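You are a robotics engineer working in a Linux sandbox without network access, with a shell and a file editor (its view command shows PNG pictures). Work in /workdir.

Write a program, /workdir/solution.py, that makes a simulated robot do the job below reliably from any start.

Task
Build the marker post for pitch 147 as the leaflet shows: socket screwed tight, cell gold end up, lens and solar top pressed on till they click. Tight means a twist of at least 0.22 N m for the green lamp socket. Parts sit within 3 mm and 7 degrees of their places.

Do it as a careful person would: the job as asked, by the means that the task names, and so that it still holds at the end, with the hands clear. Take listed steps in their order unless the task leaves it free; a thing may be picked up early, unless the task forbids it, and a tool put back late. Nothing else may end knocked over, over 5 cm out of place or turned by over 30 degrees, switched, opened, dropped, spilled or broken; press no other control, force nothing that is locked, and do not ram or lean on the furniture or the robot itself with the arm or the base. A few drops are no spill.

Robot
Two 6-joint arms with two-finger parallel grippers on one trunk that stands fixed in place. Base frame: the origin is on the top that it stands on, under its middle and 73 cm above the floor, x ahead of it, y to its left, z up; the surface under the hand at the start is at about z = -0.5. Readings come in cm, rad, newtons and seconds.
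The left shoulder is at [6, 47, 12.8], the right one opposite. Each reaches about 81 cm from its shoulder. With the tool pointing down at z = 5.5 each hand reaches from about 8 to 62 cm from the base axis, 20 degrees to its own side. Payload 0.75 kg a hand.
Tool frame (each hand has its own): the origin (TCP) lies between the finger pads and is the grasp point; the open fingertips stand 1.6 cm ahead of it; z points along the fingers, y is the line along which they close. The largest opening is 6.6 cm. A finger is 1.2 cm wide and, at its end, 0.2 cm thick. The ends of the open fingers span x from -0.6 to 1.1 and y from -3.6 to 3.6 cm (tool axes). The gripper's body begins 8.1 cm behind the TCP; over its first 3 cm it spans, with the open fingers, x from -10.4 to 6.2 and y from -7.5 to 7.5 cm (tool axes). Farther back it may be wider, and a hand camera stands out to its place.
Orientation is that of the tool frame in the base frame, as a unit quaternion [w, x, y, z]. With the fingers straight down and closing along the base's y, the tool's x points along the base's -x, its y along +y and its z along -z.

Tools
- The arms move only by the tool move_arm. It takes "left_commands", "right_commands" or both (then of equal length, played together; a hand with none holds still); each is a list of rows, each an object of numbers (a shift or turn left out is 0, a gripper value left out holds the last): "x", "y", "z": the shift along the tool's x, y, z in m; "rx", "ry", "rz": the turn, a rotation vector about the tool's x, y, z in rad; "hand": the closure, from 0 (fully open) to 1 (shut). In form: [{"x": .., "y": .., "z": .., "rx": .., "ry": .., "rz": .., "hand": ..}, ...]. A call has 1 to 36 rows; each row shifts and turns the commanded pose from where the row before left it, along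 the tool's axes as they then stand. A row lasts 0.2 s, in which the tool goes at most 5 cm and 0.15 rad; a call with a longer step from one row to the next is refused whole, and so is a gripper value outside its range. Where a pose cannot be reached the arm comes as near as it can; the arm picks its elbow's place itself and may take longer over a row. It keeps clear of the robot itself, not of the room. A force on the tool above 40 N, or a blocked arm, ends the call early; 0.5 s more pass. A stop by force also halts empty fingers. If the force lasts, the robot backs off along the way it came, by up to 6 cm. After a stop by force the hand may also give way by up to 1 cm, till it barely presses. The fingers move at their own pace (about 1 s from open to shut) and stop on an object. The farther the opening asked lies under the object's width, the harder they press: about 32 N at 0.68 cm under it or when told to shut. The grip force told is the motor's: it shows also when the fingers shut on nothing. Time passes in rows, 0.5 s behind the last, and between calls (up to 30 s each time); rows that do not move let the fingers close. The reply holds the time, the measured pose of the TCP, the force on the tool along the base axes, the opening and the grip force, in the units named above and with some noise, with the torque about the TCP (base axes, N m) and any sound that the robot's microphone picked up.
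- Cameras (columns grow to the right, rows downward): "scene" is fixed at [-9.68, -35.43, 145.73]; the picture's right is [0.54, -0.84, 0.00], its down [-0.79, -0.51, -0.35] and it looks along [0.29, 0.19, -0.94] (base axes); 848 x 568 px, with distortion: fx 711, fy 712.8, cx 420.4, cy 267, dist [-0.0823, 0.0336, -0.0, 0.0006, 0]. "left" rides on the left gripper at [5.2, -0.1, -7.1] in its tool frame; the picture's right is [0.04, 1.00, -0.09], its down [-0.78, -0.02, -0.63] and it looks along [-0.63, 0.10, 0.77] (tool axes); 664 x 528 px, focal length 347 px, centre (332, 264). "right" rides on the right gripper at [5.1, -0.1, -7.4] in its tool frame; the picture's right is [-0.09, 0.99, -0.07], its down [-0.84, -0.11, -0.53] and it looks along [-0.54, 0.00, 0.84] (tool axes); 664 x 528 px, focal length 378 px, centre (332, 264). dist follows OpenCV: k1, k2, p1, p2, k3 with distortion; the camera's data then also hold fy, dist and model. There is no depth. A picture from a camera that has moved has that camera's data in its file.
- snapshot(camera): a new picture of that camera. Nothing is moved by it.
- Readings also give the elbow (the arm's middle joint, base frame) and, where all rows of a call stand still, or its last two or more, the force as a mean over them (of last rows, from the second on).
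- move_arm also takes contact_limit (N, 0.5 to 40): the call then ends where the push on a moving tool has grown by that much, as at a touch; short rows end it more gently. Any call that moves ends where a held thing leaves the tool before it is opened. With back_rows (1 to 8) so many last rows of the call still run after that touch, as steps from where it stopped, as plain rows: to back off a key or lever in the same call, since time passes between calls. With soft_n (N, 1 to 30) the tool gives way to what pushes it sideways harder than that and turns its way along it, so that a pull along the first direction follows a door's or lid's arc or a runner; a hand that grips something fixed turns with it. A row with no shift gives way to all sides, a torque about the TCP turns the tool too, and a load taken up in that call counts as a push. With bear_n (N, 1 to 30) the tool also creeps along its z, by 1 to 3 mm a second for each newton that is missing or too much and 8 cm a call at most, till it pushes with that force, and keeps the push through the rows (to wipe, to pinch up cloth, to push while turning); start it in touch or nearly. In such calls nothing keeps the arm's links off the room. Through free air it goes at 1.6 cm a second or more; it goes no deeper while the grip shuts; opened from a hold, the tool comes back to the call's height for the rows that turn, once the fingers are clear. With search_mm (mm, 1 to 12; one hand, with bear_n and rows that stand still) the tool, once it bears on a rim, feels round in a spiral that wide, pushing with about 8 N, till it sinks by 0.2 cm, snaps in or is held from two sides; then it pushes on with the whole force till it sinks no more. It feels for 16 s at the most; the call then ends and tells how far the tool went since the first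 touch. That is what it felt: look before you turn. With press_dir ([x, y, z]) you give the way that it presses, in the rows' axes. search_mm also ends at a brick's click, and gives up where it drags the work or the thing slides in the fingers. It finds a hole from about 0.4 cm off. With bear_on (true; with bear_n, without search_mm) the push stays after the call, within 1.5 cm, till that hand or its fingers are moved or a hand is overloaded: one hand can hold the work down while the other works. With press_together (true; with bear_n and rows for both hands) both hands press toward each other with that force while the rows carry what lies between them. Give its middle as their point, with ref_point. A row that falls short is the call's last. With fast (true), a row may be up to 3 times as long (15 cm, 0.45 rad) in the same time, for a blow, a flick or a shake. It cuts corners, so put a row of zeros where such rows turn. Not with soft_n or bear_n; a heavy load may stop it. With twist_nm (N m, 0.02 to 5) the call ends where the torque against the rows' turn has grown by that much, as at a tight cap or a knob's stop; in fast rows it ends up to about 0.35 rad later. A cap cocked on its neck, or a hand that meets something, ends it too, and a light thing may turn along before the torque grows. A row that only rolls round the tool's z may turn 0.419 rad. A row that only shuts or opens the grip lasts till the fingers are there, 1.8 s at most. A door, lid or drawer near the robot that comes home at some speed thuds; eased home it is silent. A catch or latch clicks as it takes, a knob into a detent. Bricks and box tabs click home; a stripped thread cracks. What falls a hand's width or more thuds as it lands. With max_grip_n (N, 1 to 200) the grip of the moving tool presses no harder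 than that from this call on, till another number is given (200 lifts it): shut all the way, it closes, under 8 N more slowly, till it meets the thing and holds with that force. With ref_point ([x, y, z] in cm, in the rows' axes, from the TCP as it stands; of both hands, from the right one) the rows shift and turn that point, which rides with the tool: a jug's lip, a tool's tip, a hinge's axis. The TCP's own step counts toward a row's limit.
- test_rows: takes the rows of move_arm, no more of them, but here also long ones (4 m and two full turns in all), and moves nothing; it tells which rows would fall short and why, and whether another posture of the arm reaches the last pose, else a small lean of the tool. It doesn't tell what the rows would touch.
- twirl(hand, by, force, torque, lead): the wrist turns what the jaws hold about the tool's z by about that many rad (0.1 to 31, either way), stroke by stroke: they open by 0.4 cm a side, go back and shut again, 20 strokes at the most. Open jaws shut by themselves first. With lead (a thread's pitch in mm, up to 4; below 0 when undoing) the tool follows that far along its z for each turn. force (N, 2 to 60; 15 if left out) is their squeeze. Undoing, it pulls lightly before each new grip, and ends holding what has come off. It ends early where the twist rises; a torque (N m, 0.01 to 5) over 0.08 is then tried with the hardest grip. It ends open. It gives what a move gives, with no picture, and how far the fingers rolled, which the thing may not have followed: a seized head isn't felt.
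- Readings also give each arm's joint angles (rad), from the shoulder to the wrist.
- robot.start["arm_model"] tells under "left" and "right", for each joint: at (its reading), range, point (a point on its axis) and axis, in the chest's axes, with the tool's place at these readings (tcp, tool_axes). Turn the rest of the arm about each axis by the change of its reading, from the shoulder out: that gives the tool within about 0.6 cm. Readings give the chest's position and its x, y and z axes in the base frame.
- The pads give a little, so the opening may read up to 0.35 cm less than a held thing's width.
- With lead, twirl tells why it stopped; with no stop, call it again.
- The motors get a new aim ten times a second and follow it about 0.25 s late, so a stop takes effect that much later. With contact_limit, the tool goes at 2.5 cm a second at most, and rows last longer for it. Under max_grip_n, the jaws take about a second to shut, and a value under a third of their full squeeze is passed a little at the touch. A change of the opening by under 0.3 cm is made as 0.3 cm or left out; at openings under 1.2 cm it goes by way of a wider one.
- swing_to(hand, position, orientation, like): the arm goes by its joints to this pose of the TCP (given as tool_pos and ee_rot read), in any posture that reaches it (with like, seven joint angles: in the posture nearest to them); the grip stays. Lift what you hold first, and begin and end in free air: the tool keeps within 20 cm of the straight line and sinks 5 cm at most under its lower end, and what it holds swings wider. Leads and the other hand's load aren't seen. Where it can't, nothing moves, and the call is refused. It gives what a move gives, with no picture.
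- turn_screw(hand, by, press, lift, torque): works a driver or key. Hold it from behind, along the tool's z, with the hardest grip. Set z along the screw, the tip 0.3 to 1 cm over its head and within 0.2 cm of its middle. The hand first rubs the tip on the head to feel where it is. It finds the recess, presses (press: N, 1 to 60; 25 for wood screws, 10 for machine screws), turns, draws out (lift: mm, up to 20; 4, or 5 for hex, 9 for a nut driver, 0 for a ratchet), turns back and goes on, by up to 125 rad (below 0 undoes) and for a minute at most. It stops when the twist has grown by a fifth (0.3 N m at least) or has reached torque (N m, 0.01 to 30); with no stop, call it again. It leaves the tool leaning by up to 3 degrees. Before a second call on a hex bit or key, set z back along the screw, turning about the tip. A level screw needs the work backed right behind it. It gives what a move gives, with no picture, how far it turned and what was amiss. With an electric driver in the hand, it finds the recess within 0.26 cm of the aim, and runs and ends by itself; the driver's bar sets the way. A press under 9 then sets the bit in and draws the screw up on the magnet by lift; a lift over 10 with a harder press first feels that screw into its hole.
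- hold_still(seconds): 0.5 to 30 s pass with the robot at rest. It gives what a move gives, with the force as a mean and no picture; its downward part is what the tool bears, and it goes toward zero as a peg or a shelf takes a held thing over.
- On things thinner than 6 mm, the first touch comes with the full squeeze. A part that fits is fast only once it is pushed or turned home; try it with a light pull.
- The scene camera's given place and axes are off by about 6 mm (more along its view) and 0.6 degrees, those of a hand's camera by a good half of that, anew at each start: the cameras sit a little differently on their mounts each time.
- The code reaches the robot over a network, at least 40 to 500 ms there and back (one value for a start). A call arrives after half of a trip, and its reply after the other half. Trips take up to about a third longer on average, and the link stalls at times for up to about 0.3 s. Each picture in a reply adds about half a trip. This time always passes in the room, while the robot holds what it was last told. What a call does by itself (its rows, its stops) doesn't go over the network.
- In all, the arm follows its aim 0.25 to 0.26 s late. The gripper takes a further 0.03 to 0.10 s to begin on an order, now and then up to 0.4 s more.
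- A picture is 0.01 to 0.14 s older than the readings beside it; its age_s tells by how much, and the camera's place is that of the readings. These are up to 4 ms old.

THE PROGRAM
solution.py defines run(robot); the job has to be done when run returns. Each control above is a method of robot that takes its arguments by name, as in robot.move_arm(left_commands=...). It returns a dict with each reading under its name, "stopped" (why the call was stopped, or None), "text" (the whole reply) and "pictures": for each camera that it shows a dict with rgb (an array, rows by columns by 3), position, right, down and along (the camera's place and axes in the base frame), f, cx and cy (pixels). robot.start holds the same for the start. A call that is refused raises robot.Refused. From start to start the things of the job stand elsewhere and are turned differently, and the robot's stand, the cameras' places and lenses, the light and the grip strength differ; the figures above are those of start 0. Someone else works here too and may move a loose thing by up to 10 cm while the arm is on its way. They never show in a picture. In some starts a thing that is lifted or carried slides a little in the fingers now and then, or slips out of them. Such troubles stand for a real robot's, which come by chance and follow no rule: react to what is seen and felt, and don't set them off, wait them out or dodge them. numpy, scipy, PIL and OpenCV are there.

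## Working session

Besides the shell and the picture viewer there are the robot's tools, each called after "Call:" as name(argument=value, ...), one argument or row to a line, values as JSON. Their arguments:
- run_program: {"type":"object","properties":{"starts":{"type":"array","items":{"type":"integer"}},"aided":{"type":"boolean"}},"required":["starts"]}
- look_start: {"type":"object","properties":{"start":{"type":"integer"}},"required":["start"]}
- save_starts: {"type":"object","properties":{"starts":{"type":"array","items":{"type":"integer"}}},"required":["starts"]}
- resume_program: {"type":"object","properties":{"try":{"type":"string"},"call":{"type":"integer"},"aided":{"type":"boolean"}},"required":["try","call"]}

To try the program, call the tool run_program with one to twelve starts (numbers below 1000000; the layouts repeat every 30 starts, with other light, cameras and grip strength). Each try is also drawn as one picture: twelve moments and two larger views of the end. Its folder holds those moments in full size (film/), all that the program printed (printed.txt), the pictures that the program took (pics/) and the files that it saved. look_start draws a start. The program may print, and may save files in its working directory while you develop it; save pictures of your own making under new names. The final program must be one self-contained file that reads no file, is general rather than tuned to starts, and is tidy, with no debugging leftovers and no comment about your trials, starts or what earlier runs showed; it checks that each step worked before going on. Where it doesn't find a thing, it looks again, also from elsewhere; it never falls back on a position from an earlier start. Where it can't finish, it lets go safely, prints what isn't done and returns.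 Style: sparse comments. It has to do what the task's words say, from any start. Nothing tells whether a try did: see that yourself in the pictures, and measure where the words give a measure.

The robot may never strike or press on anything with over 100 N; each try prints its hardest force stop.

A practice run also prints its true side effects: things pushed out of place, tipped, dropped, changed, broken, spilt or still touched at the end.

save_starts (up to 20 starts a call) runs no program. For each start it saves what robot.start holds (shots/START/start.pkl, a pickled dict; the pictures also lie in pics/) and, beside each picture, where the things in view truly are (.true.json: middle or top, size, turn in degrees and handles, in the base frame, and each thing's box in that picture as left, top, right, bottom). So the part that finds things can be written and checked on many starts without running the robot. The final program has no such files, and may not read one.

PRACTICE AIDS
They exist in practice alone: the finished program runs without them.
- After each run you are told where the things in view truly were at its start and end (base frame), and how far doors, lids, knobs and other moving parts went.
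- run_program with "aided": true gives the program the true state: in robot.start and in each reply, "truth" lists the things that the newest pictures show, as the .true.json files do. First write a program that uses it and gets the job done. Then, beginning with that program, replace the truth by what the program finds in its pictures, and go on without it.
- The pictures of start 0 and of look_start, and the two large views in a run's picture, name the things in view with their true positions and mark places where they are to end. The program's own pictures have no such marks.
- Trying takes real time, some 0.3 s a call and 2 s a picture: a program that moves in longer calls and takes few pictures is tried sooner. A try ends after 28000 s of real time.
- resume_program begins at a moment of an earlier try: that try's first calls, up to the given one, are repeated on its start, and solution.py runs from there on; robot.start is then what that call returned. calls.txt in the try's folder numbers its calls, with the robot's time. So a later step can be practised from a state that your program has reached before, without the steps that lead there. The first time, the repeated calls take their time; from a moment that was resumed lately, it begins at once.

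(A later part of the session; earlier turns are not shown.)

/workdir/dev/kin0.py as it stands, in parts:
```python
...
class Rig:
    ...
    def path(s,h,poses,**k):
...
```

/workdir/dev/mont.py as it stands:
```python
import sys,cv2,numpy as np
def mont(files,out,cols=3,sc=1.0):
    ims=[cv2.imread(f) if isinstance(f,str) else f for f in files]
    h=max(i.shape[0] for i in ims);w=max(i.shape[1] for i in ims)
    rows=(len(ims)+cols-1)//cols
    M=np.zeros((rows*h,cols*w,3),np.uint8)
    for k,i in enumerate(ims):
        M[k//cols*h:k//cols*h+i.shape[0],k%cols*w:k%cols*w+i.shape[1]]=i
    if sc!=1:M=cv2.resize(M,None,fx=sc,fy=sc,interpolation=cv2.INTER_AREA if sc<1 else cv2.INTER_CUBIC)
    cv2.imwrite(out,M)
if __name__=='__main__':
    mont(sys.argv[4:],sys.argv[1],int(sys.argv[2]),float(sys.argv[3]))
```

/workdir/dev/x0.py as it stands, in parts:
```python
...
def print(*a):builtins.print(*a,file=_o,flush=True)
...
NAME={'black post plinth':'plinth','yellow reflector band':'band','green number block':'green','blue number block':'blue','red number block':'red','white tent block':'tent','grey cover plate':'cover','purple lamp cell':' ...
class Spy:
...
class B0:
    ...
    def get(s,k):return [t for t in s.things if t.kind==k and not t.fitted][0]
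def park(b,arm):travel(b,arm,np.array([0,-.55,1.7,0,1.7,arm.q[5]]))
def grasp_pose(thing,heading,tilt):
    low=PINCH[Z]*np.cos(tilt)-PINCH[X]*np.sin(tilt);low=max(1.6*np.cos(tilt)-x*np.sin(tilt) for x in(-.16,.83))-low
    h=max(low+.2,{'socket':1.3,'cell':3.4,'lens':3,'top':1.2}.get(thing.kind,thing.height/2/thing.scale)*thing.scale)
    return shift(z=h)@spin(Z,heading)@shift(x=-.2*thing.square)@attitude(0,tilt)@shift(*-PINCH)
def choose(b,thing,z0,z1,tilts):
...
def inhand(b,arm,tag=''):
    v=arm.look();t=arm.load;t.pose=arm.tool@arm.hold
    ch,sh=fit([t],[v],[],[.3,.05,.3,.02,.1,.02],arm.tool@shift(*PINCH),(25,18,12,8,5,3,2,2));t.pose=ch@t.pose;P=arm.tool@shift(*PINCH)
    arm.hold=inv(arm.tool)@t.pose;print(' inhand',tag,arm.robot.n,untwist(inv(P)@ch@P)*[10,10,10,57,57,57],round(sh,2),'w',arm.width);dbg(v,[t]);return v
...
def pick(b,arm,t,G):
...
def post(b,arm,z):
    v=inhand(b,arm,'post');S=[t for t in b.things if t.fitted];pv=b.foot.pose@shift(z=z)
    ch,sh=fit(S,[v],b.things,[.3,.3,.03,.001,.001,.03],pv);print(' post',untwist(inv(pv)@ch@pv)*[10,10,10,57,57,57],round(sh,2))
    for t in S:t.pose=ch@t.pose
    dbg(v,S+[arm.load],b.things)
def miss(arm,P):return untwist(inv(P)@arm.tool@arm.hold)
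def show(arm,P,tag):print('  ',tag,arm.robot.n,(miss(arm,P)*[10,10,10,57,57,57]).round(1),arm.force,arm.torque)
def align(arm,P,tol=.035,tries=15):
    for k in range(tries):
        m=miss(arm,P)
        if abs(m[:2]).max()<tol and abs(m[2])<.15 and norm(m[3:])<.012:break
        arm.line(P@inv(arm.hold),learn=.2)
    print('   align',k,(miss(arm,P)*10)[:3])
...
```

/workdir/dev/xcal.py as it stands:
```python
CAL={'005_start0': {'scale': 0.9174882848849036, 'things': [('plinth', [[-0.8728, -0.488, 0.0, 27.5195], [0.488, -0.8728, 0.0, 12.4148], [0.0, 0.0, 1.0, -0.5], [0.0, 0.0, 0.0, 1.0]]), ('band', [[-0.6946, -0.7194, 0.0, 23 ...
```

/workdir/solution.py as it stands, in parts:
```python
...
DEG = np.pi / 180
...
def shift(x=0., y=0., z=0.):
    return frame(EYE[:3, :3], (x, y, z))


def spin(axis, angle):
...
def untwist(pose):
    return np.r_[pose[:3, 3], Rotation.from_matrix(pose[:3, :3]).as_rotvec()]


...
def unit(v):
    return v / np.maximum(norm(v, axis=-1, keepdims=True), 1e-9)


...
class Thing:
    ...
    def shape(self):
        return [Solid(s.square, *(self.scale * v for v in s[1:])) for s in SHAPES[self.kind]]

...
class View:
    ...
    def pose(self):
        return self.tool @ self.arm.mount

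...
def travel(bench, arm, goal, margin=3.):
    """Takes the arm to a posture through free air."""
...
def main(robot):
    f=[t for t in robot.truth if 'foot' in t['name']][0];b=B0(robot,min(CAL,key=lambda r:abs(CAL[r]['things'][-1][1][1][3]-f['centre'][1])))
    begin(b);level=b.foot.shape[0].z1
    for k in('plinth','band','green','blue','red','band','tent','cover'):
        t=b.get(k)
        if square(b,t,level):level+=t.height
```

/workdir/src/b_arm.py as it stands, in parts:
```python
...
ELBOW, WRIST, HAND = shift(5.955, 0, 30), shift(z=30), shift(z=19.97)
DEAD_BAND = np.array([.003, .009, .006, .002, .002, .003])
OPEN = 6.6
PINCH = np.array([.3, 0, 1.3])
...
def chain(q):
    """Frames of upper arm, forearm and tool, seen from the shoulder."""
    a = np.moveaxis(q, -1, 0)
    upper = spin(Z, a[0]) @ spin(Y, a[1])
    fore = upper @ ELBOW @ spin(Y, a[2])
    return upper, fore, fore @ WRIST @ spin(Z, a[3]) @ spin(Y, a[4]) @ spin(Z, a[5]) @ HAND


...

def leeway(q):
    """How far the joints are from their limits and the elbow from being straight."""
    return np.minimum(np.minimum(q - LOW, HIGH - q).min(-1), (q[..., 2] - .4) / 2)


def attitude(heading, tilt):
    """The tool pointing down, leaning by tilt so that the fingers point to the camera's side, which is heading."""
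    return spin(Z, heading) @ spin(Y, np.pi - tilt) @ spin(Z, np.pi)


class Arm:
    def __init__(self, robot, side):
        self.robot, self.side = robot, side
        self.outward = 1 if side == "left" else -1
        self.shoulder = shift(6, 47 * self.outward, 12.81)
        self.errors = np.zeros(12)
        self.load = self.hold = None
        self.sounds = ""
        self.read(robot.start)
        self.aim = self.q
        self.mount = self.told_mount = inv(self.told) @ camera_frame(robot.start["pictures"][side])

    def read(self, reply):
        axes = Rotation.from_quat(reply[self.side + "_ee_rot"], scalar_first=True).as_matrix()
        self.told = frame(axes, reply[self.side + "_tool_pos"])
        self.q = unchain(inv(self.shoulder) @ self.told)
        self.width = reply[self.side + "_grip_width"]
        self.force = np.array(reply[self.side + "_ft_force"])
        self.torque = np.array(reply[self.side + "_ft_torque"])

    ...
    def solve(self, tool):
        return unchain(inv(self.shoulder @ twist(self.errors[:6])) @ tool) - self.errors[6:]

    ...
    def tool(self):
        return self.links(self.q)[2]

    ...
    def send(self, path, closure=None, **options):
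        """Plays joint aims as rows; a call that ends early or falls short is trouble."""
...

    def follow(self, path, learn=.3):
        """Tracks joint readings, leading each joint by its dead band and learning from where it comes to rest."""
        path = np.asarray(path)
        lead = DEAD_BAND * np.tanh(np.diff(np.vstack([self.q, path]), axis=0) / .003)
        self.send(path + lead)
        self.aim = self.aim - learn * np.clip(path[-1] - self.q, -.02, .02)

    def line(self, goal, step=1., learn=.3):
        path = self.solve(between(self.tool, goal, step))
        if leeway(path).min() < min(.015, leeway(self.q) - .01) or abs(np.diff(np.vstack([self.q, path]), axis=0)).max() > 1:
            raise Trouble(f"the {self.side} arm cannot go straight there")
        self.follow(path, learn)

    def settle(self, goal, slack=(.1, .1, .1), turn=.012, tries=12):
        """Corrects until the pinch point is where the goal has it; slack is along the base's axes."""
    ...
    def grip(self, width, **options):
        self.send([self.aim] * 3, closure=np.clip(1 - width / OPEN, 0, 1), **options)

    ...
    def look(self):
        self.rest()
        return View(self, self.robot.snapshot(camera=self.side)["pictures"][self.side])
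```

View /tmp/m.png

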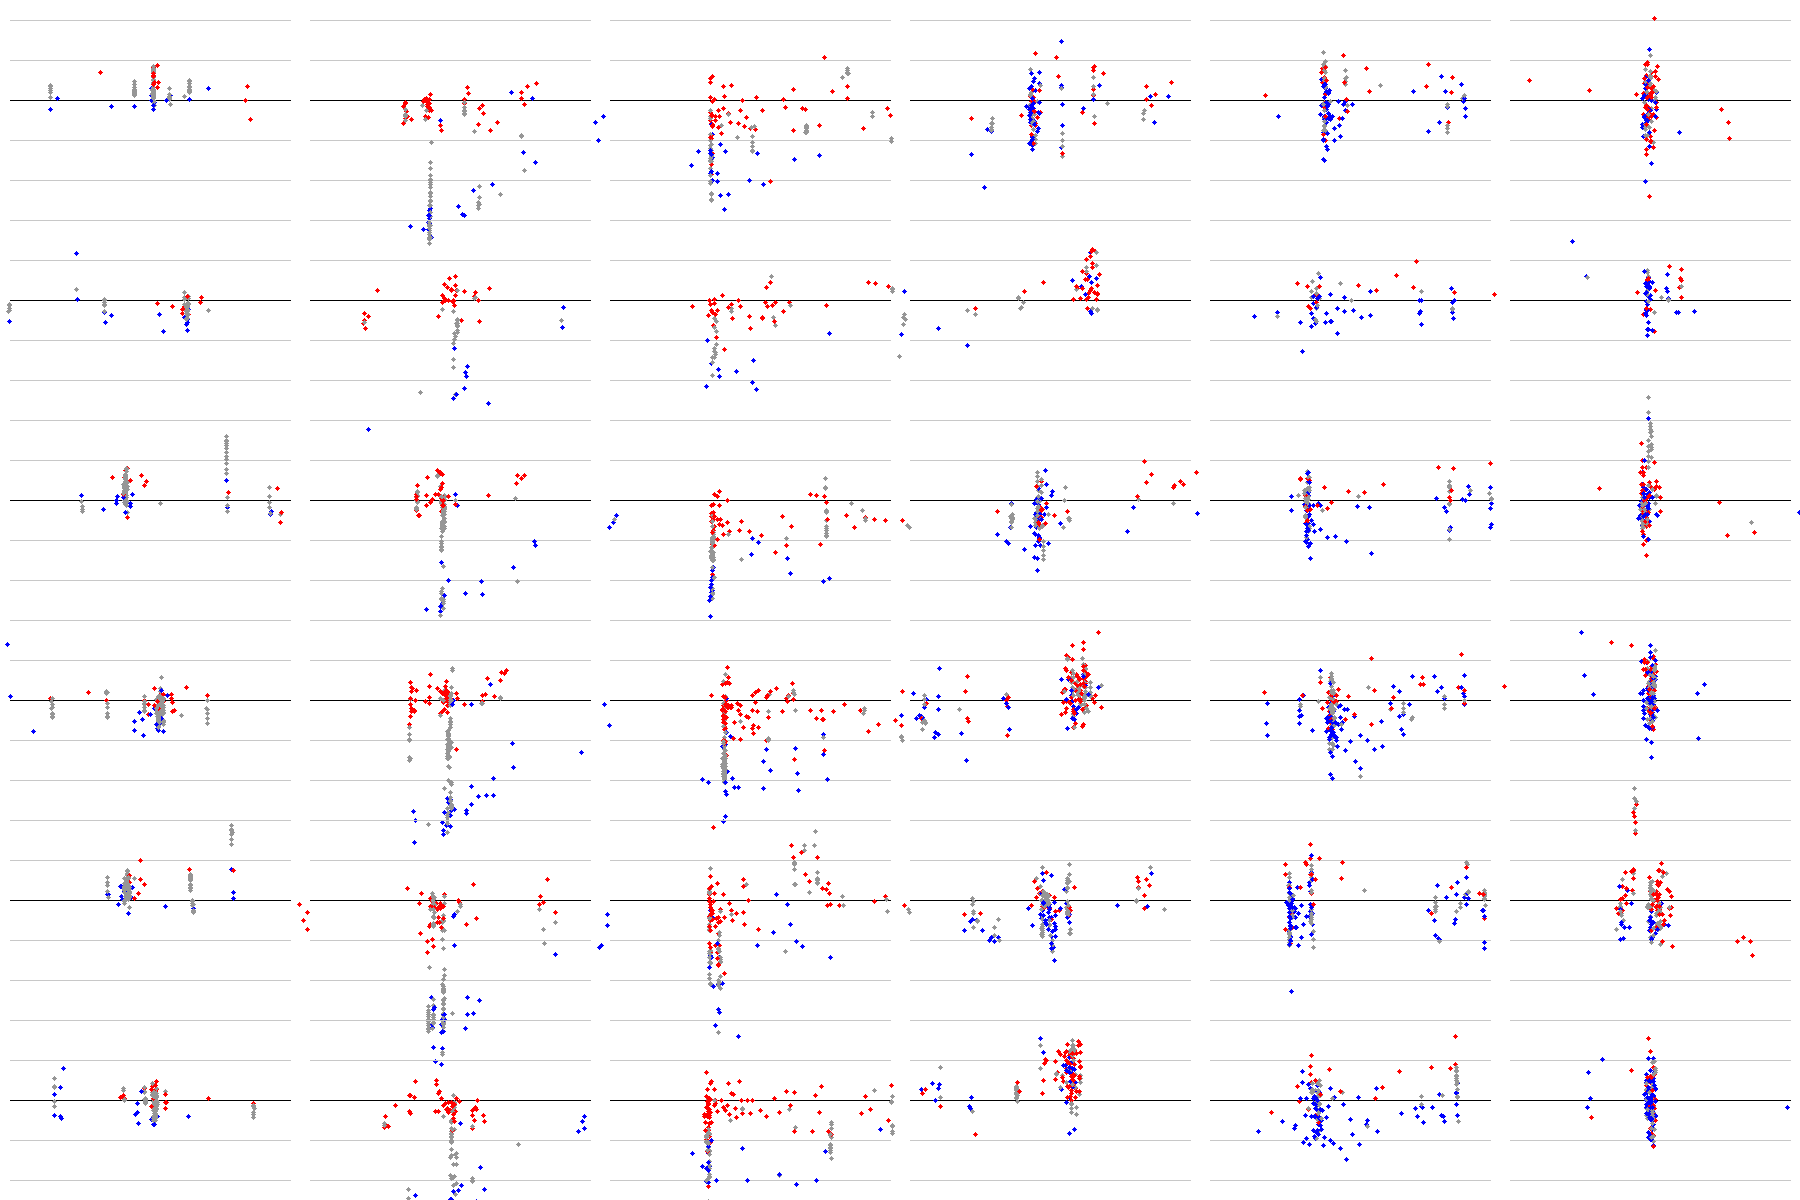

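```bash
cd /workdir; python3 - <<'E'
s=open('src/b_arm.py').read()
s=s.replace("DEAD_BAND = np.array([.003, .009, .006, .002, .002, .003])\n","""MASSES = (.8, (4, 0, 21, 1)), (.75, (0, 0, 18, 1)), (.8, (-1.8, 0, -10.5, 1))
SAG = np.array([0, 2.1, 2.6, 17, 8, 0]) / 1000
PLAY = .0015
""")
s=s.replace('''def leeway(q):''','''def gravity(q):
    """Joint torques that carry the arm's weight."""
    links = chain(q[..., None, :] + 1e-5 * np.eye(7, 6))
    energy = sum(.0981 * mass * (link @ centre)[..., Z] for link, (mass, centre) in zip(links, MASSES))
    return (energy[..., :6] - energy[..., 6:]) / 1e-5


def leeway(q):''')
s=s.replace("""        self.aim = self.q
        self.mount""","""        self.aim = self.q + SAG * gravity(self.q)
        self.friction, self.sense = np.array([0, .0021, .002, 0, 0, 0]), np.zeros(6)
        self.mount""")
s=s.replace("""        lead = DEAD_BAND * np.tanh(np.diff(np.vstack([self.q, path]), axis=0) / .003)
        self.send(path + lead)
        self.aim = self.aim - learn * np.clip(path[-1] - self.q, -.02, .02)
""","""        weight = gravity(path)
        sense = np.tanh(np.diff(np.vstack([self.q, path]), axis=0) / .002)
        self.send(path + SAG * weight + (PLAY + self.friction * abs(weight)) * sense, **options)
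        short = np.clip(path[-1] - self.q, -.02, .02)
        self.aim = self.aim - learn * short
        turned = (self.friction > 0) & (self.sense * sense[-1] < -.5)
        self.friction[turned] = np.clip(self.friction + learn * short * sense[-1] / (abs(weight[-1]) + 3),
                                        .0005, .006)[turned]
        self.sense = sense[-1]
""").replace("def follow(self, path, learn=.3):","def follow(self, path, learn=.25, **options):").replace("def line(self, goal, step=1., learn=.3):","def line(self, goal, step=1., learn=.25, **options):").replace("self.follow(path, learn)","self.follow(path, learn, **options)")
open('src/b_arm.py','w').write(s)
s=open('dev/x0.py').read()
s=s.replace("np.array([0,-.55,1.7,0,1.7,arm.q[5]])","np.array([0,-.9,1.95,0,1.9,arm.q[5]])")
open('dev/x0.py','w').write(s)
E
cat > dev/x2.py <<'E'
def run(robot):
    robot=Spy(robot)
    try:main(robot)
    finally:pickle.dump(robot.log,open('log.pkl','wb'))
def tru(arm,*ks):
    arm.robot.snapshot(camera=arm.side);print('  TRUE',arm.robot.n,[(NAME[x['name']],x['centre'],x['yaw'],x['tilt'],x['foot_top_z']) for x in arm.robot.truth if NAME.get(x['name']) in ks])
def resume(robot,done):
    robot.start=robot.hold_still(seconds=.5);robot.start['pictures']={h:robot.snapshot(camera=h)['pictures'][h] for h in('left','right','scene')}
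    f=[t for t in robot.truth if 'leaf' in t['name']][0];b=B0(robot,min(CAL,key=lambda r:abs(CAL[r]['leaf']['size'][2]-f['size'][2])))
    b.foot.fitted=True;level=b.foot.shape[0].z1
    for k in done:t=b.get(k);t.pose=b.foot.pose@shift(z=level);t.fitted=True;level+=t.height
    return b,level
def stroke_range(arm,t,P,tilt):
    hs=np.arange(360,-360,-3)*DEG;q=arm.solve(np.array([P@grasp_pose(t,h,tilt) for h in hs]));ok=(leeway(q)>.08)&np.r_[True,abs(np.diff(q,axis=0)).max(1)<.5]
    runs=[list(g) for k,g in itertools.groupby(range(len(hs)),lambda i:ok[i]) if k];return hs[max(runs,key=len,default=[])]
def main(robot):
    b,level=resume(robot,('plinth','band','green','blue','red','band','tent','cover'));t=b.get('socket');top=b.foot.height
    print('level',level,'top',top,'table',b.table)
    s,arm,G,turn,tilt=choose(b,t,level,top,[32,40,25,15]);print(arm.side,s,tilt)
    assert pick(b,arm,t,G)
    o=[a for a in b.arms if a is not arm][0];sg=arm.outward
    travel(b,arm,arm.solve(shift(26,sg*8,36)@attitude(-sg*90*DEG,85*DEG)));travel(b,o,o.solve(shift(26,-sg*8,38)@attitude(sg*90*DEG+np.pi,-55*DEG)));o.look();park(b,o)
    P=lambda z:b.foot.pose@shift(z=z)@spin(Z,turn);T=lambda z:P(z)@inv(arm.hold)
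    fw=unit(T(0)[:3,2]*[1,1,0]);travel(b,arm,arm.solve(shift(*-2*fw)@T(top+4)));arm.line(shift(*4*fw)@T(top+2.5));post(b,arm,top)
    arm.line(T(top+2.5));arm.line(T(top+1));align(arm,P(top+.3));off=np.zeros(2)
    for z in(0,-.3,-.6,-.6,-.9,-.9,-1.2):
        arm.line(P(top+z)@shift(*off)@inv(arm.hold),.2,learn=0);show(arm,P(top),'push');m=miss(arm,P(top));off-=.5*m[:2]
    inhand(b,arm);tru(arm,'socket','foot');z=top+miss(arm,P(top))[2];arm.line(T(z),learn=0)
    arm.grip(OPEN);arm.load=None;t.pose=P(z);t.fitted=True;tru(arm,'socket','foot');arm.line(shift(z=5)@arm.tool)
    print([(a,len(stroke_range(arm,t,P(z+4),a*DEG))*3) for a in range(-45,46,5)])
    tilt=-30*DEG;hs=stroke_range(arm,t,P(z+4),tilt);g=lambda h,dz=0:P(z+dz)@grasp_pose(t,h,tilt)
    travel(b,arm,arm.solve(g(hs[0],4)));arm.line(g(hs[0],.5))
    for k in range(14):
        arm.settle(g(hs[0]),(.07,.07,.15));arm.grip(2*t.radius+.3);arm.grip(0);print('stroke',k,robot.n,arm.width)
        for h in hs[5::5]:
            arm.line(g(h,-.3),learn=0);print('   ',robot.n,round(h/DEG),(untwist(inv(P(z))@arm.tool@inv(g(h))@P(z))*[10,10,10,57,57,57]).round(1),arm.force,arm.torque)
            if abs(arm.torque[2])>.6:break
        tq=arm.torque[2];tru(arm,'socket','foot');arm.grip(OPEN)
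        if abs(tq)>.6:break
        z=[x for x in robot.truth if 'socket' in x['name']][0]['foot_top_z'][0]-b.table
        arm.follow(arm.solve(np.array([g(h) for h in hs[::-1]])))
    tru(arm,'socket','foot');arm.line(shift(z=4)@arm.tool)
E
cat src/[a-d]_*.py dev/xcal.py dev/x0.py dev/x2.py > solution.py
```

```text
(no output)
```

Call:
resume_program(
  try="010_start5",
  call=467,
  aided=true,
)

```text
start 5: the program ran to its end; ended at 1111 s after 206 calls; force stops 0; side effects: none; picture: runs/011_start5/film.png
truly, at the start (base frame, cm): black post plinth middle [32.7, -21.3, 0.2], turned -62.0 degrees; yellow reflector band middle [18.4, -10.6, -0.1], turned 100.0 degrees; green number block middle [43.3, 18.4, 1.0], turned 57.0 degrees; blue number block middle [33.0, 19.4, 1.0], turned 177.0 degrees; red number block middle [58.2, -9.5, 1.0], turned -30.0 degrees; yellow reflector band middle [11.8, 8.7, -0.1], turned 95.0 degrees; white tent block middle [35.9, -36.8, 1.0], turned 23.0 degrees; grey cover plate middle [20.3, 41.2, -0.2], turned 131.0 degrees; purple lamp cell middle [27.7, -39.4, 1.8], turned 79.0 degrees; white light ring middle [48.5, -42.4, 0.1], turned 135.0 degrees; green lamp socket middle [46.8, 0.0, 0.9], turned 125.0 degrees; clear lamp lens middle [18.1, 21.0, 1.9], turned 134.0 degrees; black solar top middle [28.2, 36.8, 0.2], turned 83.0 degrees; marker post foot middle [33.8, -4.2, 10.9], turned -84.0 degrees; leaflet middle [61.2, 26.2, 12.8], turned -83.0 degrees
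truly, at the end (base frame, cm): black post plinth middle [33.8, -4.2, 3.8], turned -173.0 degrees; yellow reflector band middle [33.9, -4.3, 5.3], turned -174.0 degrees; green number block middle [33.8, -4.3, 7.6], turned 96.0 degrees; blue number block middle [33.8, -4.2, 10.8], turned -84.0 degrees; red number block middle [33.8, -4.2, 14.1], turned 6.0 degrees; yellow reflector band middle [33.9, -4.2, 16.4], turned -174.0 degrees; white tent block middle [33.8, -4.3, 18.6], turned 6.0 degrees; grey cover plate middle [33.8, -4.2, 20.7], turned -83.0 degrees; purple lamp cell middle [27.7, -39.4, 1.8], turned 79.0 degrees; white light ring middle [48.5, -42.4, 0.1], turned 135.0 degrees; green lamp socket middle [33.8, -4.2, 23.0], turned 20.0 degrees; clear lamp lens middle [18.1, 21.0, 1.9], turned 134.0 degrees; black solar top middle [28.2, 36.8, 0.2], turned 83.0 degrees; marker post foot middle [33.8, -4.2, 10.9], turned -84.0 degrees
```

```bash
cd /workdir/runs/011_start5; head -50 out.txt | cut -c1-200; grep 'TRUE\|>>' out.txt | cut -c1-160; tail -22 out.txt | cut -c1-120; ls pics | grep png | head -14; python3 ../../dev/mont.py /tmp/m.png 3 0.9 $(ls pics/*left.png | tail -n +2 | head -4) $(ls pics/*right.png | tail -1) d*.jpg
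```

```text
level 21.441956154692967 top 23.173923326375764 table -0.7
left 0.15371540225524352 32
 look [-0.33 -1.26 -0.01] 0.32
 look [-0.2   0.48 -0.02] 0.33
 settle True 1 [0.6 0.7 0.3]
 grip 4.77 4.760377606379637 33.1 [ 0.46 -0.52 -0.08]
 inhand lift 19 [-0.97  0.48  0.28  1.15 -3.06  0.69] 0.37 w 4.77
 inhand post 31 [-0.19 -0.62  0.35 -0.27 -1.5  -0.12] 0.35 w 4.77
 post [-0.84 -1.09  0.1  -0.02  0.    0.33] 0.49
   align 14 [-0.38 -0.79  0.32]
   push 49 [-0.5 -1.1 -0.4  0.   0.   0.1] [ 1.6 -1.3  0.1] [-0.1  -0.03  0.03]
   push 50 [-0.1 -1.2 -4.2 -0.1 -0.2  0.2] [ 3.  -5.3  1.6] [ 0.03  0.06 -0.02]
   push 51 [-0.7 -1.1 -6.4 -0.1  0.2 -0.1] [ 2.7 -3.4  4.5] [0.22 0.01 0.01]
   push 52 [-0.8 -1.  -6.4 -0.1  0.2 -0.1] [-0.4  0.6 -0.5] [ 0.01 -0.06 -0.01]
   push 53 [-0.8 -1.  -6.5  0.1  0.5  0.1] [ 2.4 -2.7  5.3] [ 0.18  0.   -0.03]
   push 54 [-1.  -1.  -6.7 -0.1  0.6  0.2] [-0.1  0.8  3.6] [-0.01 -0.11  0.01]
   push 55 [-0.9 -0.8 -6.6  0.1  0.8  0.2] [ 4.7 -4.7  7.5] [ 0.14 -0.06 -0.02]
 inhand  57 [ 0.08 -0.13 -0.01  0.15  0.38  0.13] 0.37 w 4.77
  TRUE 58 [('socket', [33.8, -4.1, 23.5], 142.0, 6, [21.6, 25.3]), ('foot', [33.8, -4.2, 10.9], -84.0, 0, [-0.7, 22.6])]
  TRUE 61 [('socket', [33.8, -4.2, 23.3], 142.0, 0, [21.8, 24.9]), ('foot', [33.8, -4.2, 10.9], -84.0, 0, [-0.7, 22.6])]
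[(-45, 114), (-40, 102), (-35, 87), (-30, 63), (-25, 0), (-20, 0), (-15, 0), (-10, 0), (-5, 0), (0, 0), (5, 0), (10, 0), (15, 0), (20, 0), (25, 6), (30, 30), (35, 42), (40, 48), (45, 54)]
stroke 0 67 4.8
    68 -9 [ 0.5 -0.3 -0.  -0.1  0.3 -0.4] [ 3.1 -6.7  4. ] [ 0.26 -0.13  0.04]
    69 -24 [ 0.2 -0.6  0.1  0.   0.3 -0.3] [-1.   2.   3.4] [ 0.11 -0.21  0.04]
    70 -39 [ 0.1 -1.2 -0.2  0.1  0.3 -0.4] [-4.9  8.5  0.6] [-0.07 -0.31  0.05]
    71 -54 [-0.2 -1.3 -0.   0.3  0.3 -0.1] [-5.2  8.5  0.2] [ 0.04 -0.18  0.07]
  TRUE 72 [('socket', [33.8, -4.3, 23.3], 81.0, 0, [21.8, 24.8]), ('foot', [33.8, -4.3, 10.9], -84.0, 0, [-0.7, 22.6])]
stroke 1 76 4.8
    77 -9 [-0.6  0.1 -1.4  0.   0.5 -0.3] [ 3.9 -9.8  2.4] [ 0.16 -0.15  0.08]
    78 -24 [-0.7 -0.  -1.5  0.1  0.4 -0. ] [ 2.6 -4.3  5.4] [ 0.23 -0.12  0.05]
    79 -39 [-0.8 -0.3 -1.5  0.1  0.4 -0. ] [-3.3  4.1  0. ] [ 0.06 -0.16  0.07]
    80 -54 [-1.  -0.2 -1.5  0.3  0.4  0.3] [-1.9  2.3  0.3] [ 0.02 -0.13  0.04]
  TRUE 81 [('socket', [33.8, -4.3, 23.3], 21.0, 0, [21.8, 24.8]), ('foot', [33.8, -4.3, 10.9], -84.0, 0, [-0.7, 22.6])]
stroke 2 86 4.77
    87 -9 [-0.5 -0.1 -0.8  0.1  0.5  0.6] [ 4.4 -9.4  2.6] [0.12 0.07 0.08]
    88 -24 [-0.6 -0.  -0.8  0.3  0.4  0.6] [ 1.4 -0.9  0.6] [-0.08 -0.04  0.08]
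    89 -39 [-0.5 -0.3 -1.   0.5  0.4  0.5] [-1.9  3.4 -0.4] [ 0.04 -0.01  0.03]
    90 -54 [-0.6 -0.4 -1.2  0.6  0.2  0.7] [-1.9  3.3 -0.4] [-0.16 -0.11  0.09]
  TRUE 91 [('socket', [33.8, -4.3, 23.3], -40.0, 0, [21.7, 24.8]), ('foot', [33.8, -4.3, 10.9], -84.0, 0, [-0.7, 22.6])]
stroke 3 98 4.77
    99 -9 [ 1.  -0.2 -1.4  0.   0.3  0.2] [ 1.7 -4.5  2. ] [0.18 0.12 0.06]
    100 -24 [ 0.9 -0.8 -1.4  0.1  0.1  0.4] [-2.7  4.6  3.9] [0.06 0.05 0.05]
    101 -39 [ 0.7 -1.1 -1.5  0.4  0.2 -0. ] [-4.6  6.4  0.5] [-0.12 -0.14  0.03]
    102 -54 [ 0.2 -1.5 -1.3  0.2  0.1  0.6] [-4.2  8.8 -1.1] [-0.1  -0.01  0.05]
  TRUE 103 [('socket', [33.8, -4.3, 23.2], -100.0, 0, [21.7, 24.8]), ('foot', [33.8, -4.3, 10.9], -84.0, 0, [-0.7, 22.6])]
stroke 4 107 4.77
    108 -9 [ 0.4  0.  -0.6  0.2  0.4  0.4] [ 3.4 -7.3  2.3] [0.12 0.01 0.08]
    109 -24 [ 0.3 -0.2 -0.6  0.4  0.3  0.5] [-1.   2.7 -1. ] [-0.11 -0.1   0.05]
    110 -39 [ 0.2 -0.8 -0.6  0.5  0.1  0.4] [-3.6  7.5  0.1] [-0.01 -0.02  0.03]
    111 -54 [-0.1 -1.3 -0.8  0.6  0.   0.9] [-2.6  4.2  0.7] [0.03 0.04 0.1 ]
  TRUE 58 [('socket', [33.8, -4.1, 23.5], 142.0, 6, [21.6, 25.3]), ('foot', [33.8, -4.2, 10.9], -84.0, 0, [-0.7, 22.6])]
  TRUE 61 [('socket', [33.8, -4.2, 23.3], 142.0, 0, [21.8, 24.9]), ('foot', [33.8, -4.2, 10.9], -84.0, 0, [-0.7, 22.6])]
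  TRUE 72 [('socket', [33.8, -4.3, 23.3], 81.0, 0, [21.8, 24.8]), ('foot', [33.8, -4.3, 10.9], -84.0, 0, [-0.7, 22.6])]
  TRUE 81 [('socket', [33.8, -4.3, 23.3], 21.0, 0, [21.8, 24.8]), ('foot', [33.8, -4.3, 10.9], -84.0, 0, [-0.7, 22.6])]
  TRUE 91 [('socket', [33.8, -4.3, 23.3], -40.0, 0, [21.7, 24.8]), ('foot', [33.8, -4.3, 10.9], -84.0, 0, [-0.7, 22.6])]
  TRUE 103 [('socket', [33.8, -4.3, 23.2], -100.0, 0, [21.7, 24.8]), ('foot', [33.8, -4.3, 10.9], -84.0, 0, [-0.7, 22.6])]
  TRUE 112 [('socket', [33.8, -4.3, 23.2], -160.0, 0, [21.7, 24.7]), ('foot', [33.8, -4.3, 10.9], -84.0, 0, [-0.7, 22.6])]
  TRUE 121 [('socket', [33.8, -4.3, 23.2], 140.0, 0, [21.7, 24.7]), ('foot', [33.8, -4.2, 10.9], -84.0, 0, [-0.7, 22.6])]
  TRUE 130 [('socket', [33.8, -4.2, 23.2], 80.0, 0, [21.6, 24.7]), ('foot', [33.8, -4.2, 10.9], -84.0, 0, [-0.7, 22.6])]
  TRUE 141 [('socket', [33.8, -4.2, 23.1], 20.0, 0, [21.6, 24.7]), ('foot', [33.8, -4.2, 10.9], -84.0, 0, [-0.7, 22.6])]
  TRUE 151 [('socket', [33.8, -4.2, 23.1], -39.0, 0, [21.6, 24.6]), ('foot', [33.8, -4.2, 10.9], -84.0, 0, [-0.7, 22.6])]
  TRUE 160 [('socket', [33.8, -4.2, 23.1], -100.0, 0, [21.6, 24.6]), ('foot', [33.8, -4.2, 10.9], -84.0, 0, [-0.7, 22.6])]
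  TRUE 169 [('socket', [33.8, -4.2, 23.1], -160.0, 0, [21.5, 24.6]), ('foot', [33.8, -4.2, 10.9], -84.0, 0, [-0.7, 22.6])]
  TRUE 180 [('socket', [33.8, -4.2, 23.0], 140.0, 0, [21.5, 24.6]), ('foot', [33.8, -4.2, 10.9], -84.0, 0, [-0.7, 22.6])]
  TRUE 193 [('socket', [33.8, -4.2, 23.0], 80.0, 0, [21.5, 24.5]), ('foot', [33.8, -4.2, 10.9], -84.0, 0, [-0.7, 22.6])]
  TRUE 202 [('socket', [33.8, -4.2, 23.0], 20.0, 0, [21.5, 24.5]), ('foot', [33.8, -4.2, 10.9], -84.0, 0, [-0.7, 22.6])]
  TRUE 205 [('socket', [33.8, -4.2, 23.0], 20.0, 0, [21.5, 24.5]), ('foot', [33.8, -4.2, 10.9], -84.0, 0, [-0.7, 22.6])]
    167 -39 [-0.4 -0.5 -1.2  0.3  0.2  0.7] [-2.3  4.4 -0.5] [0.03 0.03 0.08]
    168 -54 [-0.5 -0.6 -1.3  0.5  0.3  0.9] [-3.3  5.2 -0.1] [-0.15  0.03  0.09]
  TRUE 169 [('socket', [33.8, -4.2, 23.1], -160.0, 0, [21.5, 24.6]), ('foot', [33.8, -4.2, 10.9], -84.0, 0, [-0.7, 22.6]
stroke 11 175 4.77
    176 -9 [-0.4 -0.1  1.2 -0.   0.8 -0.1] [ 2.5 -6.4  3.9] [ 0.27 -0.07  0.07]
    177 -24 [-0.3 -0.3  1.3  0.1  0.5 -0.2] [-2.   2.8  1.7] [-0.05 -0.29  0.05]
    178 -39 [-0.6 -0.3  1.3  0.4  0.7  0.7] [-2.1  5.5  0.1] [-0.23 -0.08  0.09]
    179 -54 [-0.7 -0.6  1.   0.3  0.4  0.6] [-4.2  6.1  1.7] [-0.07 -0.11  0.07]
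  TRUE 180 [('socket', [33.8, -4.2, 23.0], 140.0, 0, [21.5, 24.6]), ('foot', [33.8, -4.2, 10.9], -84.0, 0, [-0.7, 22.6])
stroke 12 188 4.77
    189 -9 [ 0.4 -0.2  2.4  0.3  0.7  0.6] [ 4.  -6.9  3.6] [0.1  0.04 0.06]
    190 -24 [ 0.5 -0.6  2.4  0.3  0.4  0.6] [-3.1  4.9  2.1] [-0.11 -0.02  0.04]
    191 -39 [ 0.2 -0.8  2.5  0.6  0.4  0.3] [-2.4  3.8  2. ] [-0.04 -0.09  0.06]
    192 -54 [ 0.3 -1.2  2.5  0.5  0.2  0.8] [-3.9  7.3  1.6] [-0.02 -0.01  0.03]
  TRUE 193 [('socket', [33.8, -4.2, 23.0], 80.0, 0, [21.5, 24.5]), ('foot', [33.8, -4.2, 10.9], -84.0, 0, [-0.7, 22.6])]
stroke 13 197 4.8
    198 -9 [-0.5 -0.1 -0.6  0.1  0.3  0.1] [ 4.2 -9.2  2.6] [ 0.16 -0.15  0.09]
    199 -24 [-0.8 -0.  -0.9  0.1  0.2  0.7] [ 0.2 -0.4  4.4] [0.06 0.02 0.08]
    200 -39 [-0.8 -0.3 -0.8  0.1  0.1  0.6] [-1.5  5.3  0.1] [ 0.07 -0.01  0.05]
    201 -54 [-0.8 -0.1 -1.   0.5  0.3  0.7] [-3.3  3.5 -0.1] [-0.02 -0.1   0.07]
  TRUE 202 [('socket', [33.8, -4.2, 23.0], 20.0, 0, [21.5, 24.5]), ('foot', [33.8, -4.2, 10.9], -84.0, 0, [-0.7, 22.6])]
  TRUE 205 [('socket', [33.8, -4.2, 23.0], 20.0, 0, [21.5, 24.5]), ('foot', [33.8, -4.2, 10.9], -84.0, 0, [-0.7, 22.6])]
520_left.png
521_right.png
522_scene.png
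525_left.png
528_left.png
537_left.png
544_right.png
550_left.png
577_left.png
578_left.png
581_left.png
592_left.png
602_left.png
612_left.png
```

View /tmp/m.png

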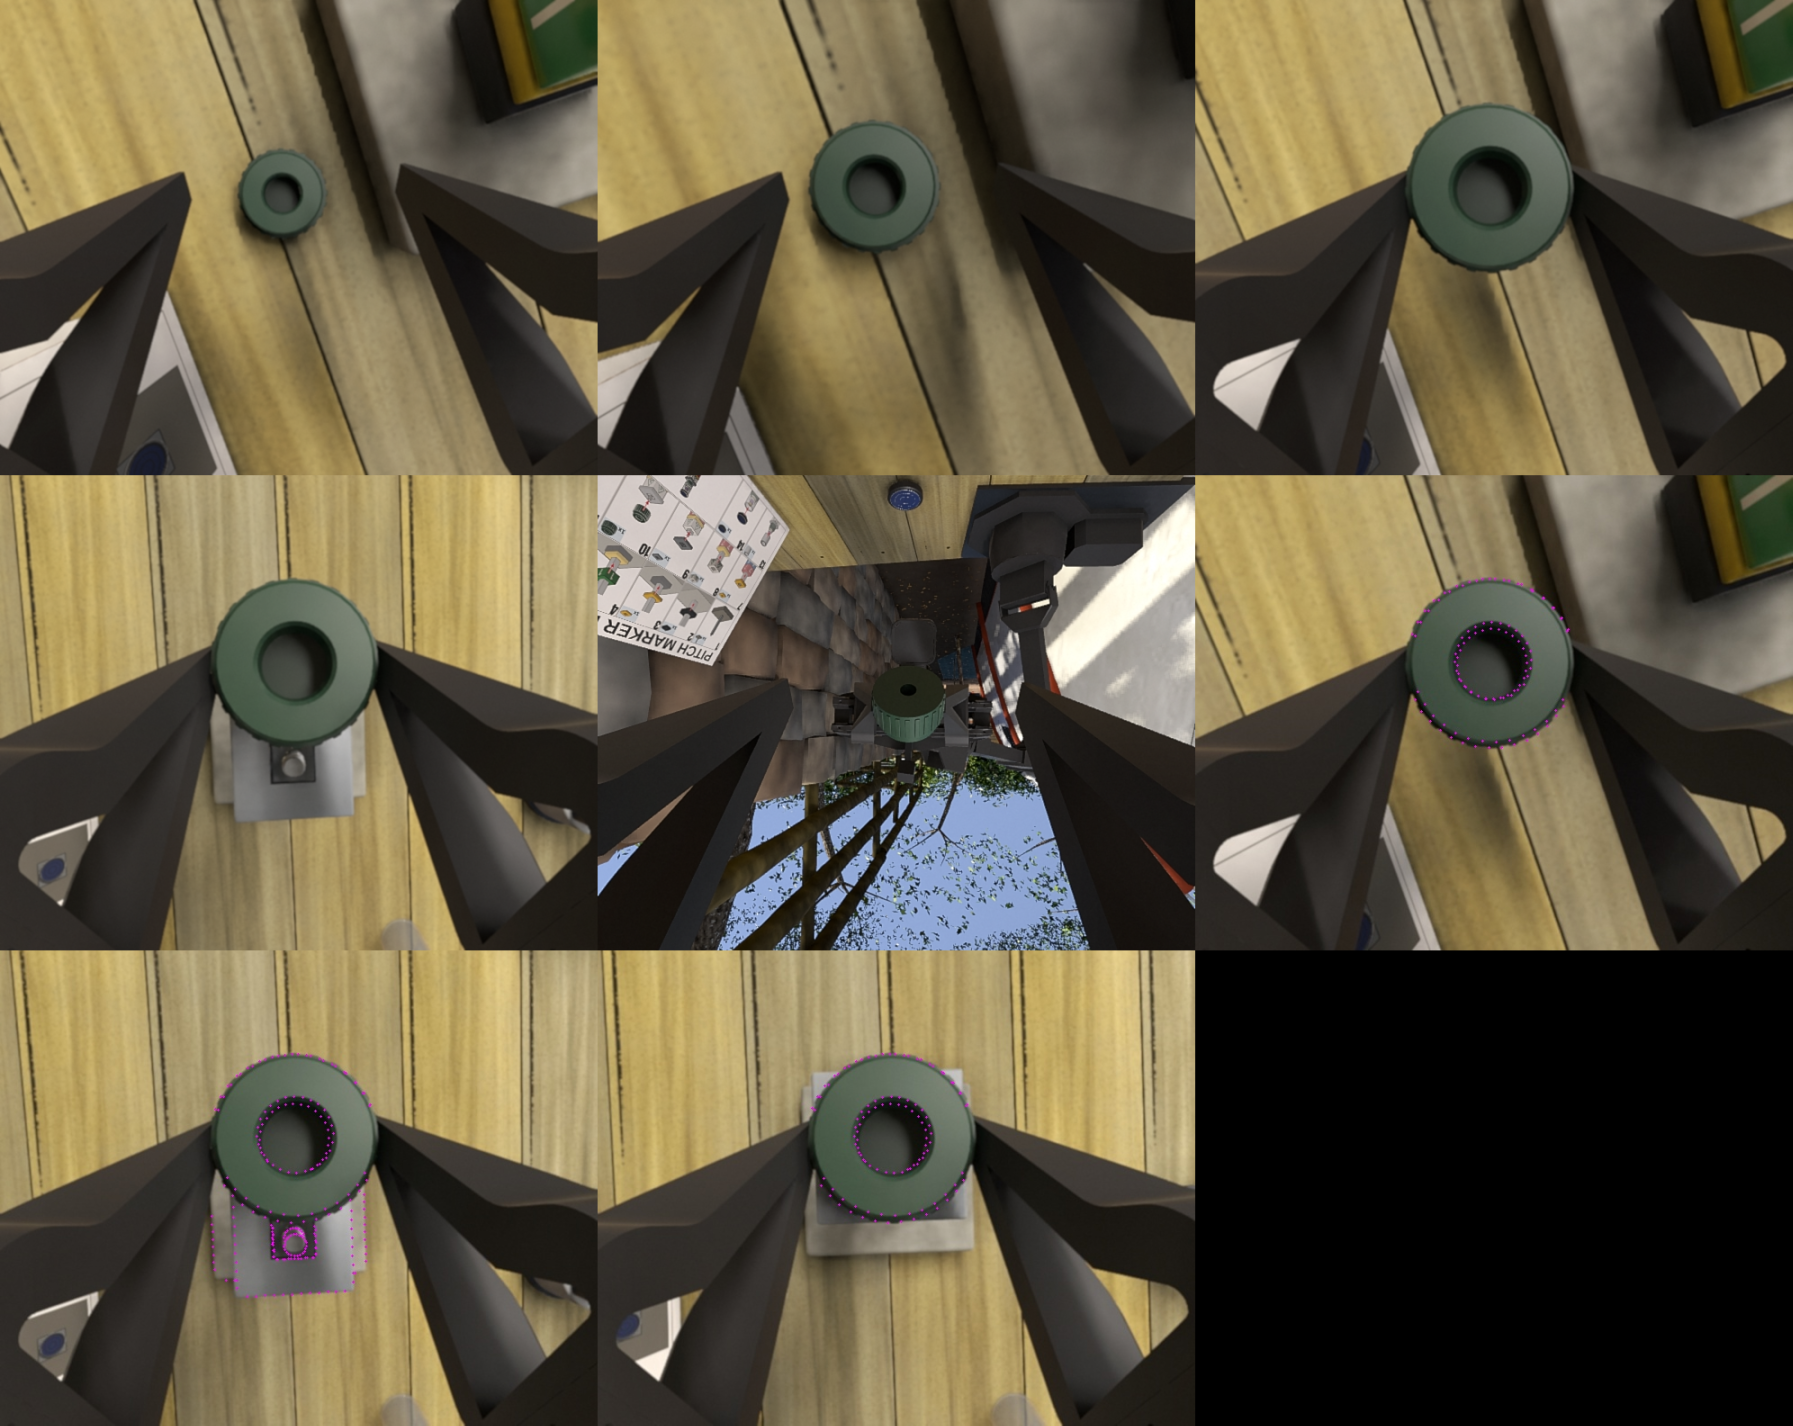

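```bash
cd /workdir; python3 - <<'E'
s=open('dev/x2.py').read()
s=s[:s.index('def main')]
open('dev/x2h.py','w').write(s)
E
cat > dev/x3.py <<'E'
def main(robot):
    b,level=resume(robot,('plinth','band','green','blue','red','band','tent','cover'));t=b.get('socket');arm=b.arms[0]
    P=lambda z:b.foot.pose@shift(z=z);z=22.2;t.pose=P(z);t.fitted=True
    tilt=-40*DEG;hs=stroke_range(arm,t,P(z+1),tilt);g=lambda h,dz=0:P(z+dz)@grasp_pose(t,h,tilt)
    travel(b,arm,arm.solve(g(hs[len(hs)//2],4)));arm.look();arm.line(g(hs[len(hs)//2]));arm.follow(arm.solve(np.array([g(h) for h in hs[len(hs)//2::-1]])))
    for k in range(12):
        arm.settle(g(hs[0]),(.1,.1,.2));arm.grip(2*t.radius+.3);arm.grip(0);print('stroke',k,robot.n,arm.width)
        for h in hs[2::2]:
            arm.line(g(h,-.1),learn=0);print('   ',robot.n,round(h/DEG),(untwist(inv(P(z))@arm.tool@inv(g(h))@P(z))*[10,10,10,57,57,57]).round(1),arm.force,arm.torque)
            if abs(arm.torque[2])>.2:tru(arm,'socket','foot')
            if abs(arm.torque[2])>.9:break
        tq=arm.torque[2];tru(arm,'socket','foot');arm.grip(OPEN)
        if abs(tq)>.3:break
        z=[x for x in robot.truth if 'socket' in x['name']][0]['foot_top_z'][0]-b.table
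        arm.follow(arm.solve(np.array([g(h) for h in hs[::-1]])))
    tru(arm,'socket','foot');arm.line(shift(z=3)@arm.tool)
E
cat src/[a-d]_*.py dev/xcal.py dev/x0.py dev/x2h.py dev/x3.py > solution.py; tail -2 runs/011_start5/calls.txt
```

```text
672 1109.2 s snapshot
673 1110.9 s move_arm
```

Call:
resume_program(
  try="011_start5",
  call=673,
  aided=true,
)

```text
start 5: the program crashed; ended at 1115 s after 4 calls; force stops 0; side effects: none; picture: runs/012_start5/film.png
truly, at the start (base frame, cm): black post plinth middle [32.7, -21.3, 0.2], turned -62.0 degrees; yellow reflector band middle [18.4, -10.6, -0.1], turned 100.0 degrees; green number block middle [43.3, 18.4, 1.0], turned 57.0 degrees; blue number block middle [33.0, 19.4, 1.0], turned 177.0 degrees; red number block middle [58.2, -9.5, 1.0], turned -30.0 degrees; yellow reflector band middle [11.8, 8.7, -0.1], turned 95.0 degrees; white tent block middle [35.9, -36.8, 1.0], turned 23.0 degrees; grey cover plate middle [20.3, 41.2, -0.2], turned 131.0 degrees; purple lamp cell middle [27.7, -39.4, 1.8], turned 79.0 degrees; white light ring middle [48.5, -42.4, 0.1], turned 135.0 degrees; green lamp socket middle [46.8, 0.0, 0.9], turned 125.0 degrees; clear lamp lens middle [18.1, 21.0, 1.9], turned 134.0 degrees; black solar top middle [28.2, 36.8, 0.2], turned 83.0 degrees; marker post foot middle [33.8, -4.2, 10.9], turned -84.0 degrees; leaflet middle [61.2, 26.2, 12.8], turned -83.0 degrees
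truly, at the end (base frame, cm): black post plinth middle [33.9, -4.2, 3.8], turned -173.0 degrees; yellow reflector band middle [33.9, -4.3, 5.3], turned -174.0 degrees; green number block middle [33.9, -4.3, 7.6], turned 96.0 degrees; blue number block middle [33.8, -4.2, 10.8], turned -84.0 degrees; red number block middle [33.8, -4.2, 14.1], turned 6.0 degrees; yellow reflector band middle [33.9, -4.2, 16.4], turned -174.0 degrees; white tent block middle [33.8, -4.3, 18.6], turned 6.0 degrees; grey cover plate middle [33.8, -4.3, 20.7], turned -83.0 degrees; purple lamp cell middle [27.7, -39.4, 1.8], turned 79.0 degrees; white light ring middle [48.5, -42.4, 0.1], turned 135.0 degrees; green lamp socket middle [33.8, -4.3, 23.0], turned 16.0 degrees; clear lamp lens middle [18.1, 21.0, 1.9], turned 134.0 degrees; black solar top middle [28.2, 36.8, 0.2], turned 83.0 degrees; marker post foot middle [33.8, -4.3, 10.9], turned -84.0 degrees
Traceback (most recent call last):
  File "solution.py", line 770, in run
    try:main(robot)
        ~~~~^^^^^^^
  File "solution.py", line 784, in main
    b,level=resume(robot,('plinth','band','green','blue','red','band','tent','cover'));t=b.get('socket');arm=b.arms[0]
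            ~~~~~~^^^^^^^^^^^^^^^^^^^^^^^^^^^^^^^^^^^^^^^^^^^^^^^^^^^^^^^^^^^^^^^^^^^^
  File "solution.py", line 776, in resume
    f=[t for t in robot.truth if 'leaf' in t['name']][0];b=B0(robot,min(CAL,key=lambda r:abs(CAL[r]['leaf']['size'][2]-f['size'][2])))
      ~~~~~~~~~~~~~~~~~~~~~~~~~~~~~~~~~~~~~~~~~~~~~~~^^^
IndexError: list index out of range
```

```bash
cd /workdir; python3 - <<'E'
s=open('dev/x2h.py').read()
s=s.replace("""f=[t for t in robot.truth if 'leaf' in t['name']][0];b=B0(robot,min(CAL,key=lambda r:abs(CAL[r]['leaf']['size'][2]-f['size'][2])))""","""f=[t for t in robot.truth if 'foot' in t['name']][0];b=B0(robot,min(CAL,key=lambda r:abs(CAL[r]['things'][-1][1][1][3]-f['centre'][1])))""")
open('dev/x2h.py','w').write(s)
E
cat src/[a-d]_*.py dev/xcal.py dev/x0.py dev/x2h.py dev/x3.py > solution.py; grep -c "'foot' in t" solution.py
```

```text
1
```

Call:
resume_program(
  try="011_start5",
  call=673,
  aided=true,
)

```text
start 5: the program ran to its end; ended at 1343 s after 159 calls; force stops 0; side effects: the hand isn't clear of post socket; picture: runs/013_start5/film.png
truly, at the start (base frame, cm): black post plinth middle [32.7, -21.3, 0.2], turned -62.0 degrees; yellow reflector band middle [18.4, -10.6, -0.1], turned 100.0 degrees; green number block middle [43.3, 18.4, 1.0], turned 57.0 degrees; blue number block middle [33.0, 19.4, 1.0], turned 177.0 degrees; red number block middle [58.2, -9.5, 1.0], turned -30.0 degrees; yellow reflector band middle [11.8, 8.7, -0.1], turned 95.0 degrees; white tent block middle [35.9, -36.8, 1.0], turned 23.0 degrees; grey cover plate middle [20.3, 41.2, -0.2], turned 131.0 degrees; purple lamp cell middle [27.7, -39.4, 1.8], turned 79.0 degrees; white light ring middle [48.5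, -42.4, 0.1], turned 135.0 degrees; green lamp socket middle [46.8, 0.0, 0.9], turned 125.0 degrees; clear lamp lens middle [18.1, 21.0, 1.9], turned 134.0 degrees; black solar top middle [28.2, 36.8, 0.2], turned 83.0 degrees; marker post foot middle [33.8, -4.2, 10.9], turned -84.0 degrees; leaflet middle [61.2, 26.2, 12.8], turned -83.0 degrees
truly, at the end (base frame, cm): black post plinth middle [33.9, -4.2, 3.8], turned -174.0 degrees; yellow reflector band middle [33.9, -4.3, 5.3], turned -174.0 degrees; green number block middle [33.9, -4.3, 7.6], turned 96.0 degrees; blue number block middle [33.8, -4.2, 10.8], turned -84.0 degrees; red number block middle [33.8, -4.2, 14.1], turned 6.0 degrees; yellow reflector band middle [33.9, -4.2, 16.3], turned -175.0 degrees; white tent block middle [33.8, -4.3, 18.6], turned 5.0 degrees; grey cover plate middle [33.9, -4.3, 20.7], turned -85.0 degrees; purple lamp cell middle [27.7, -39.4, 1.8], turned 79.0 degrees; white light ring middle [48.5, -42.4, 0.1], turned 135.0 degrees; green lamp socket middle [33.8, -4.3, 22.8], turned -152.0 degrees; clear lamp lens middle [18.1, 21.0, 1.9], turned 134.0 degrees; black solar top middle [28.2, 36.8, 0.2], turned 83.0 degrees; marker post foot middle [33.8, -4.3, 10.9], turned -84.0 degrees
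```

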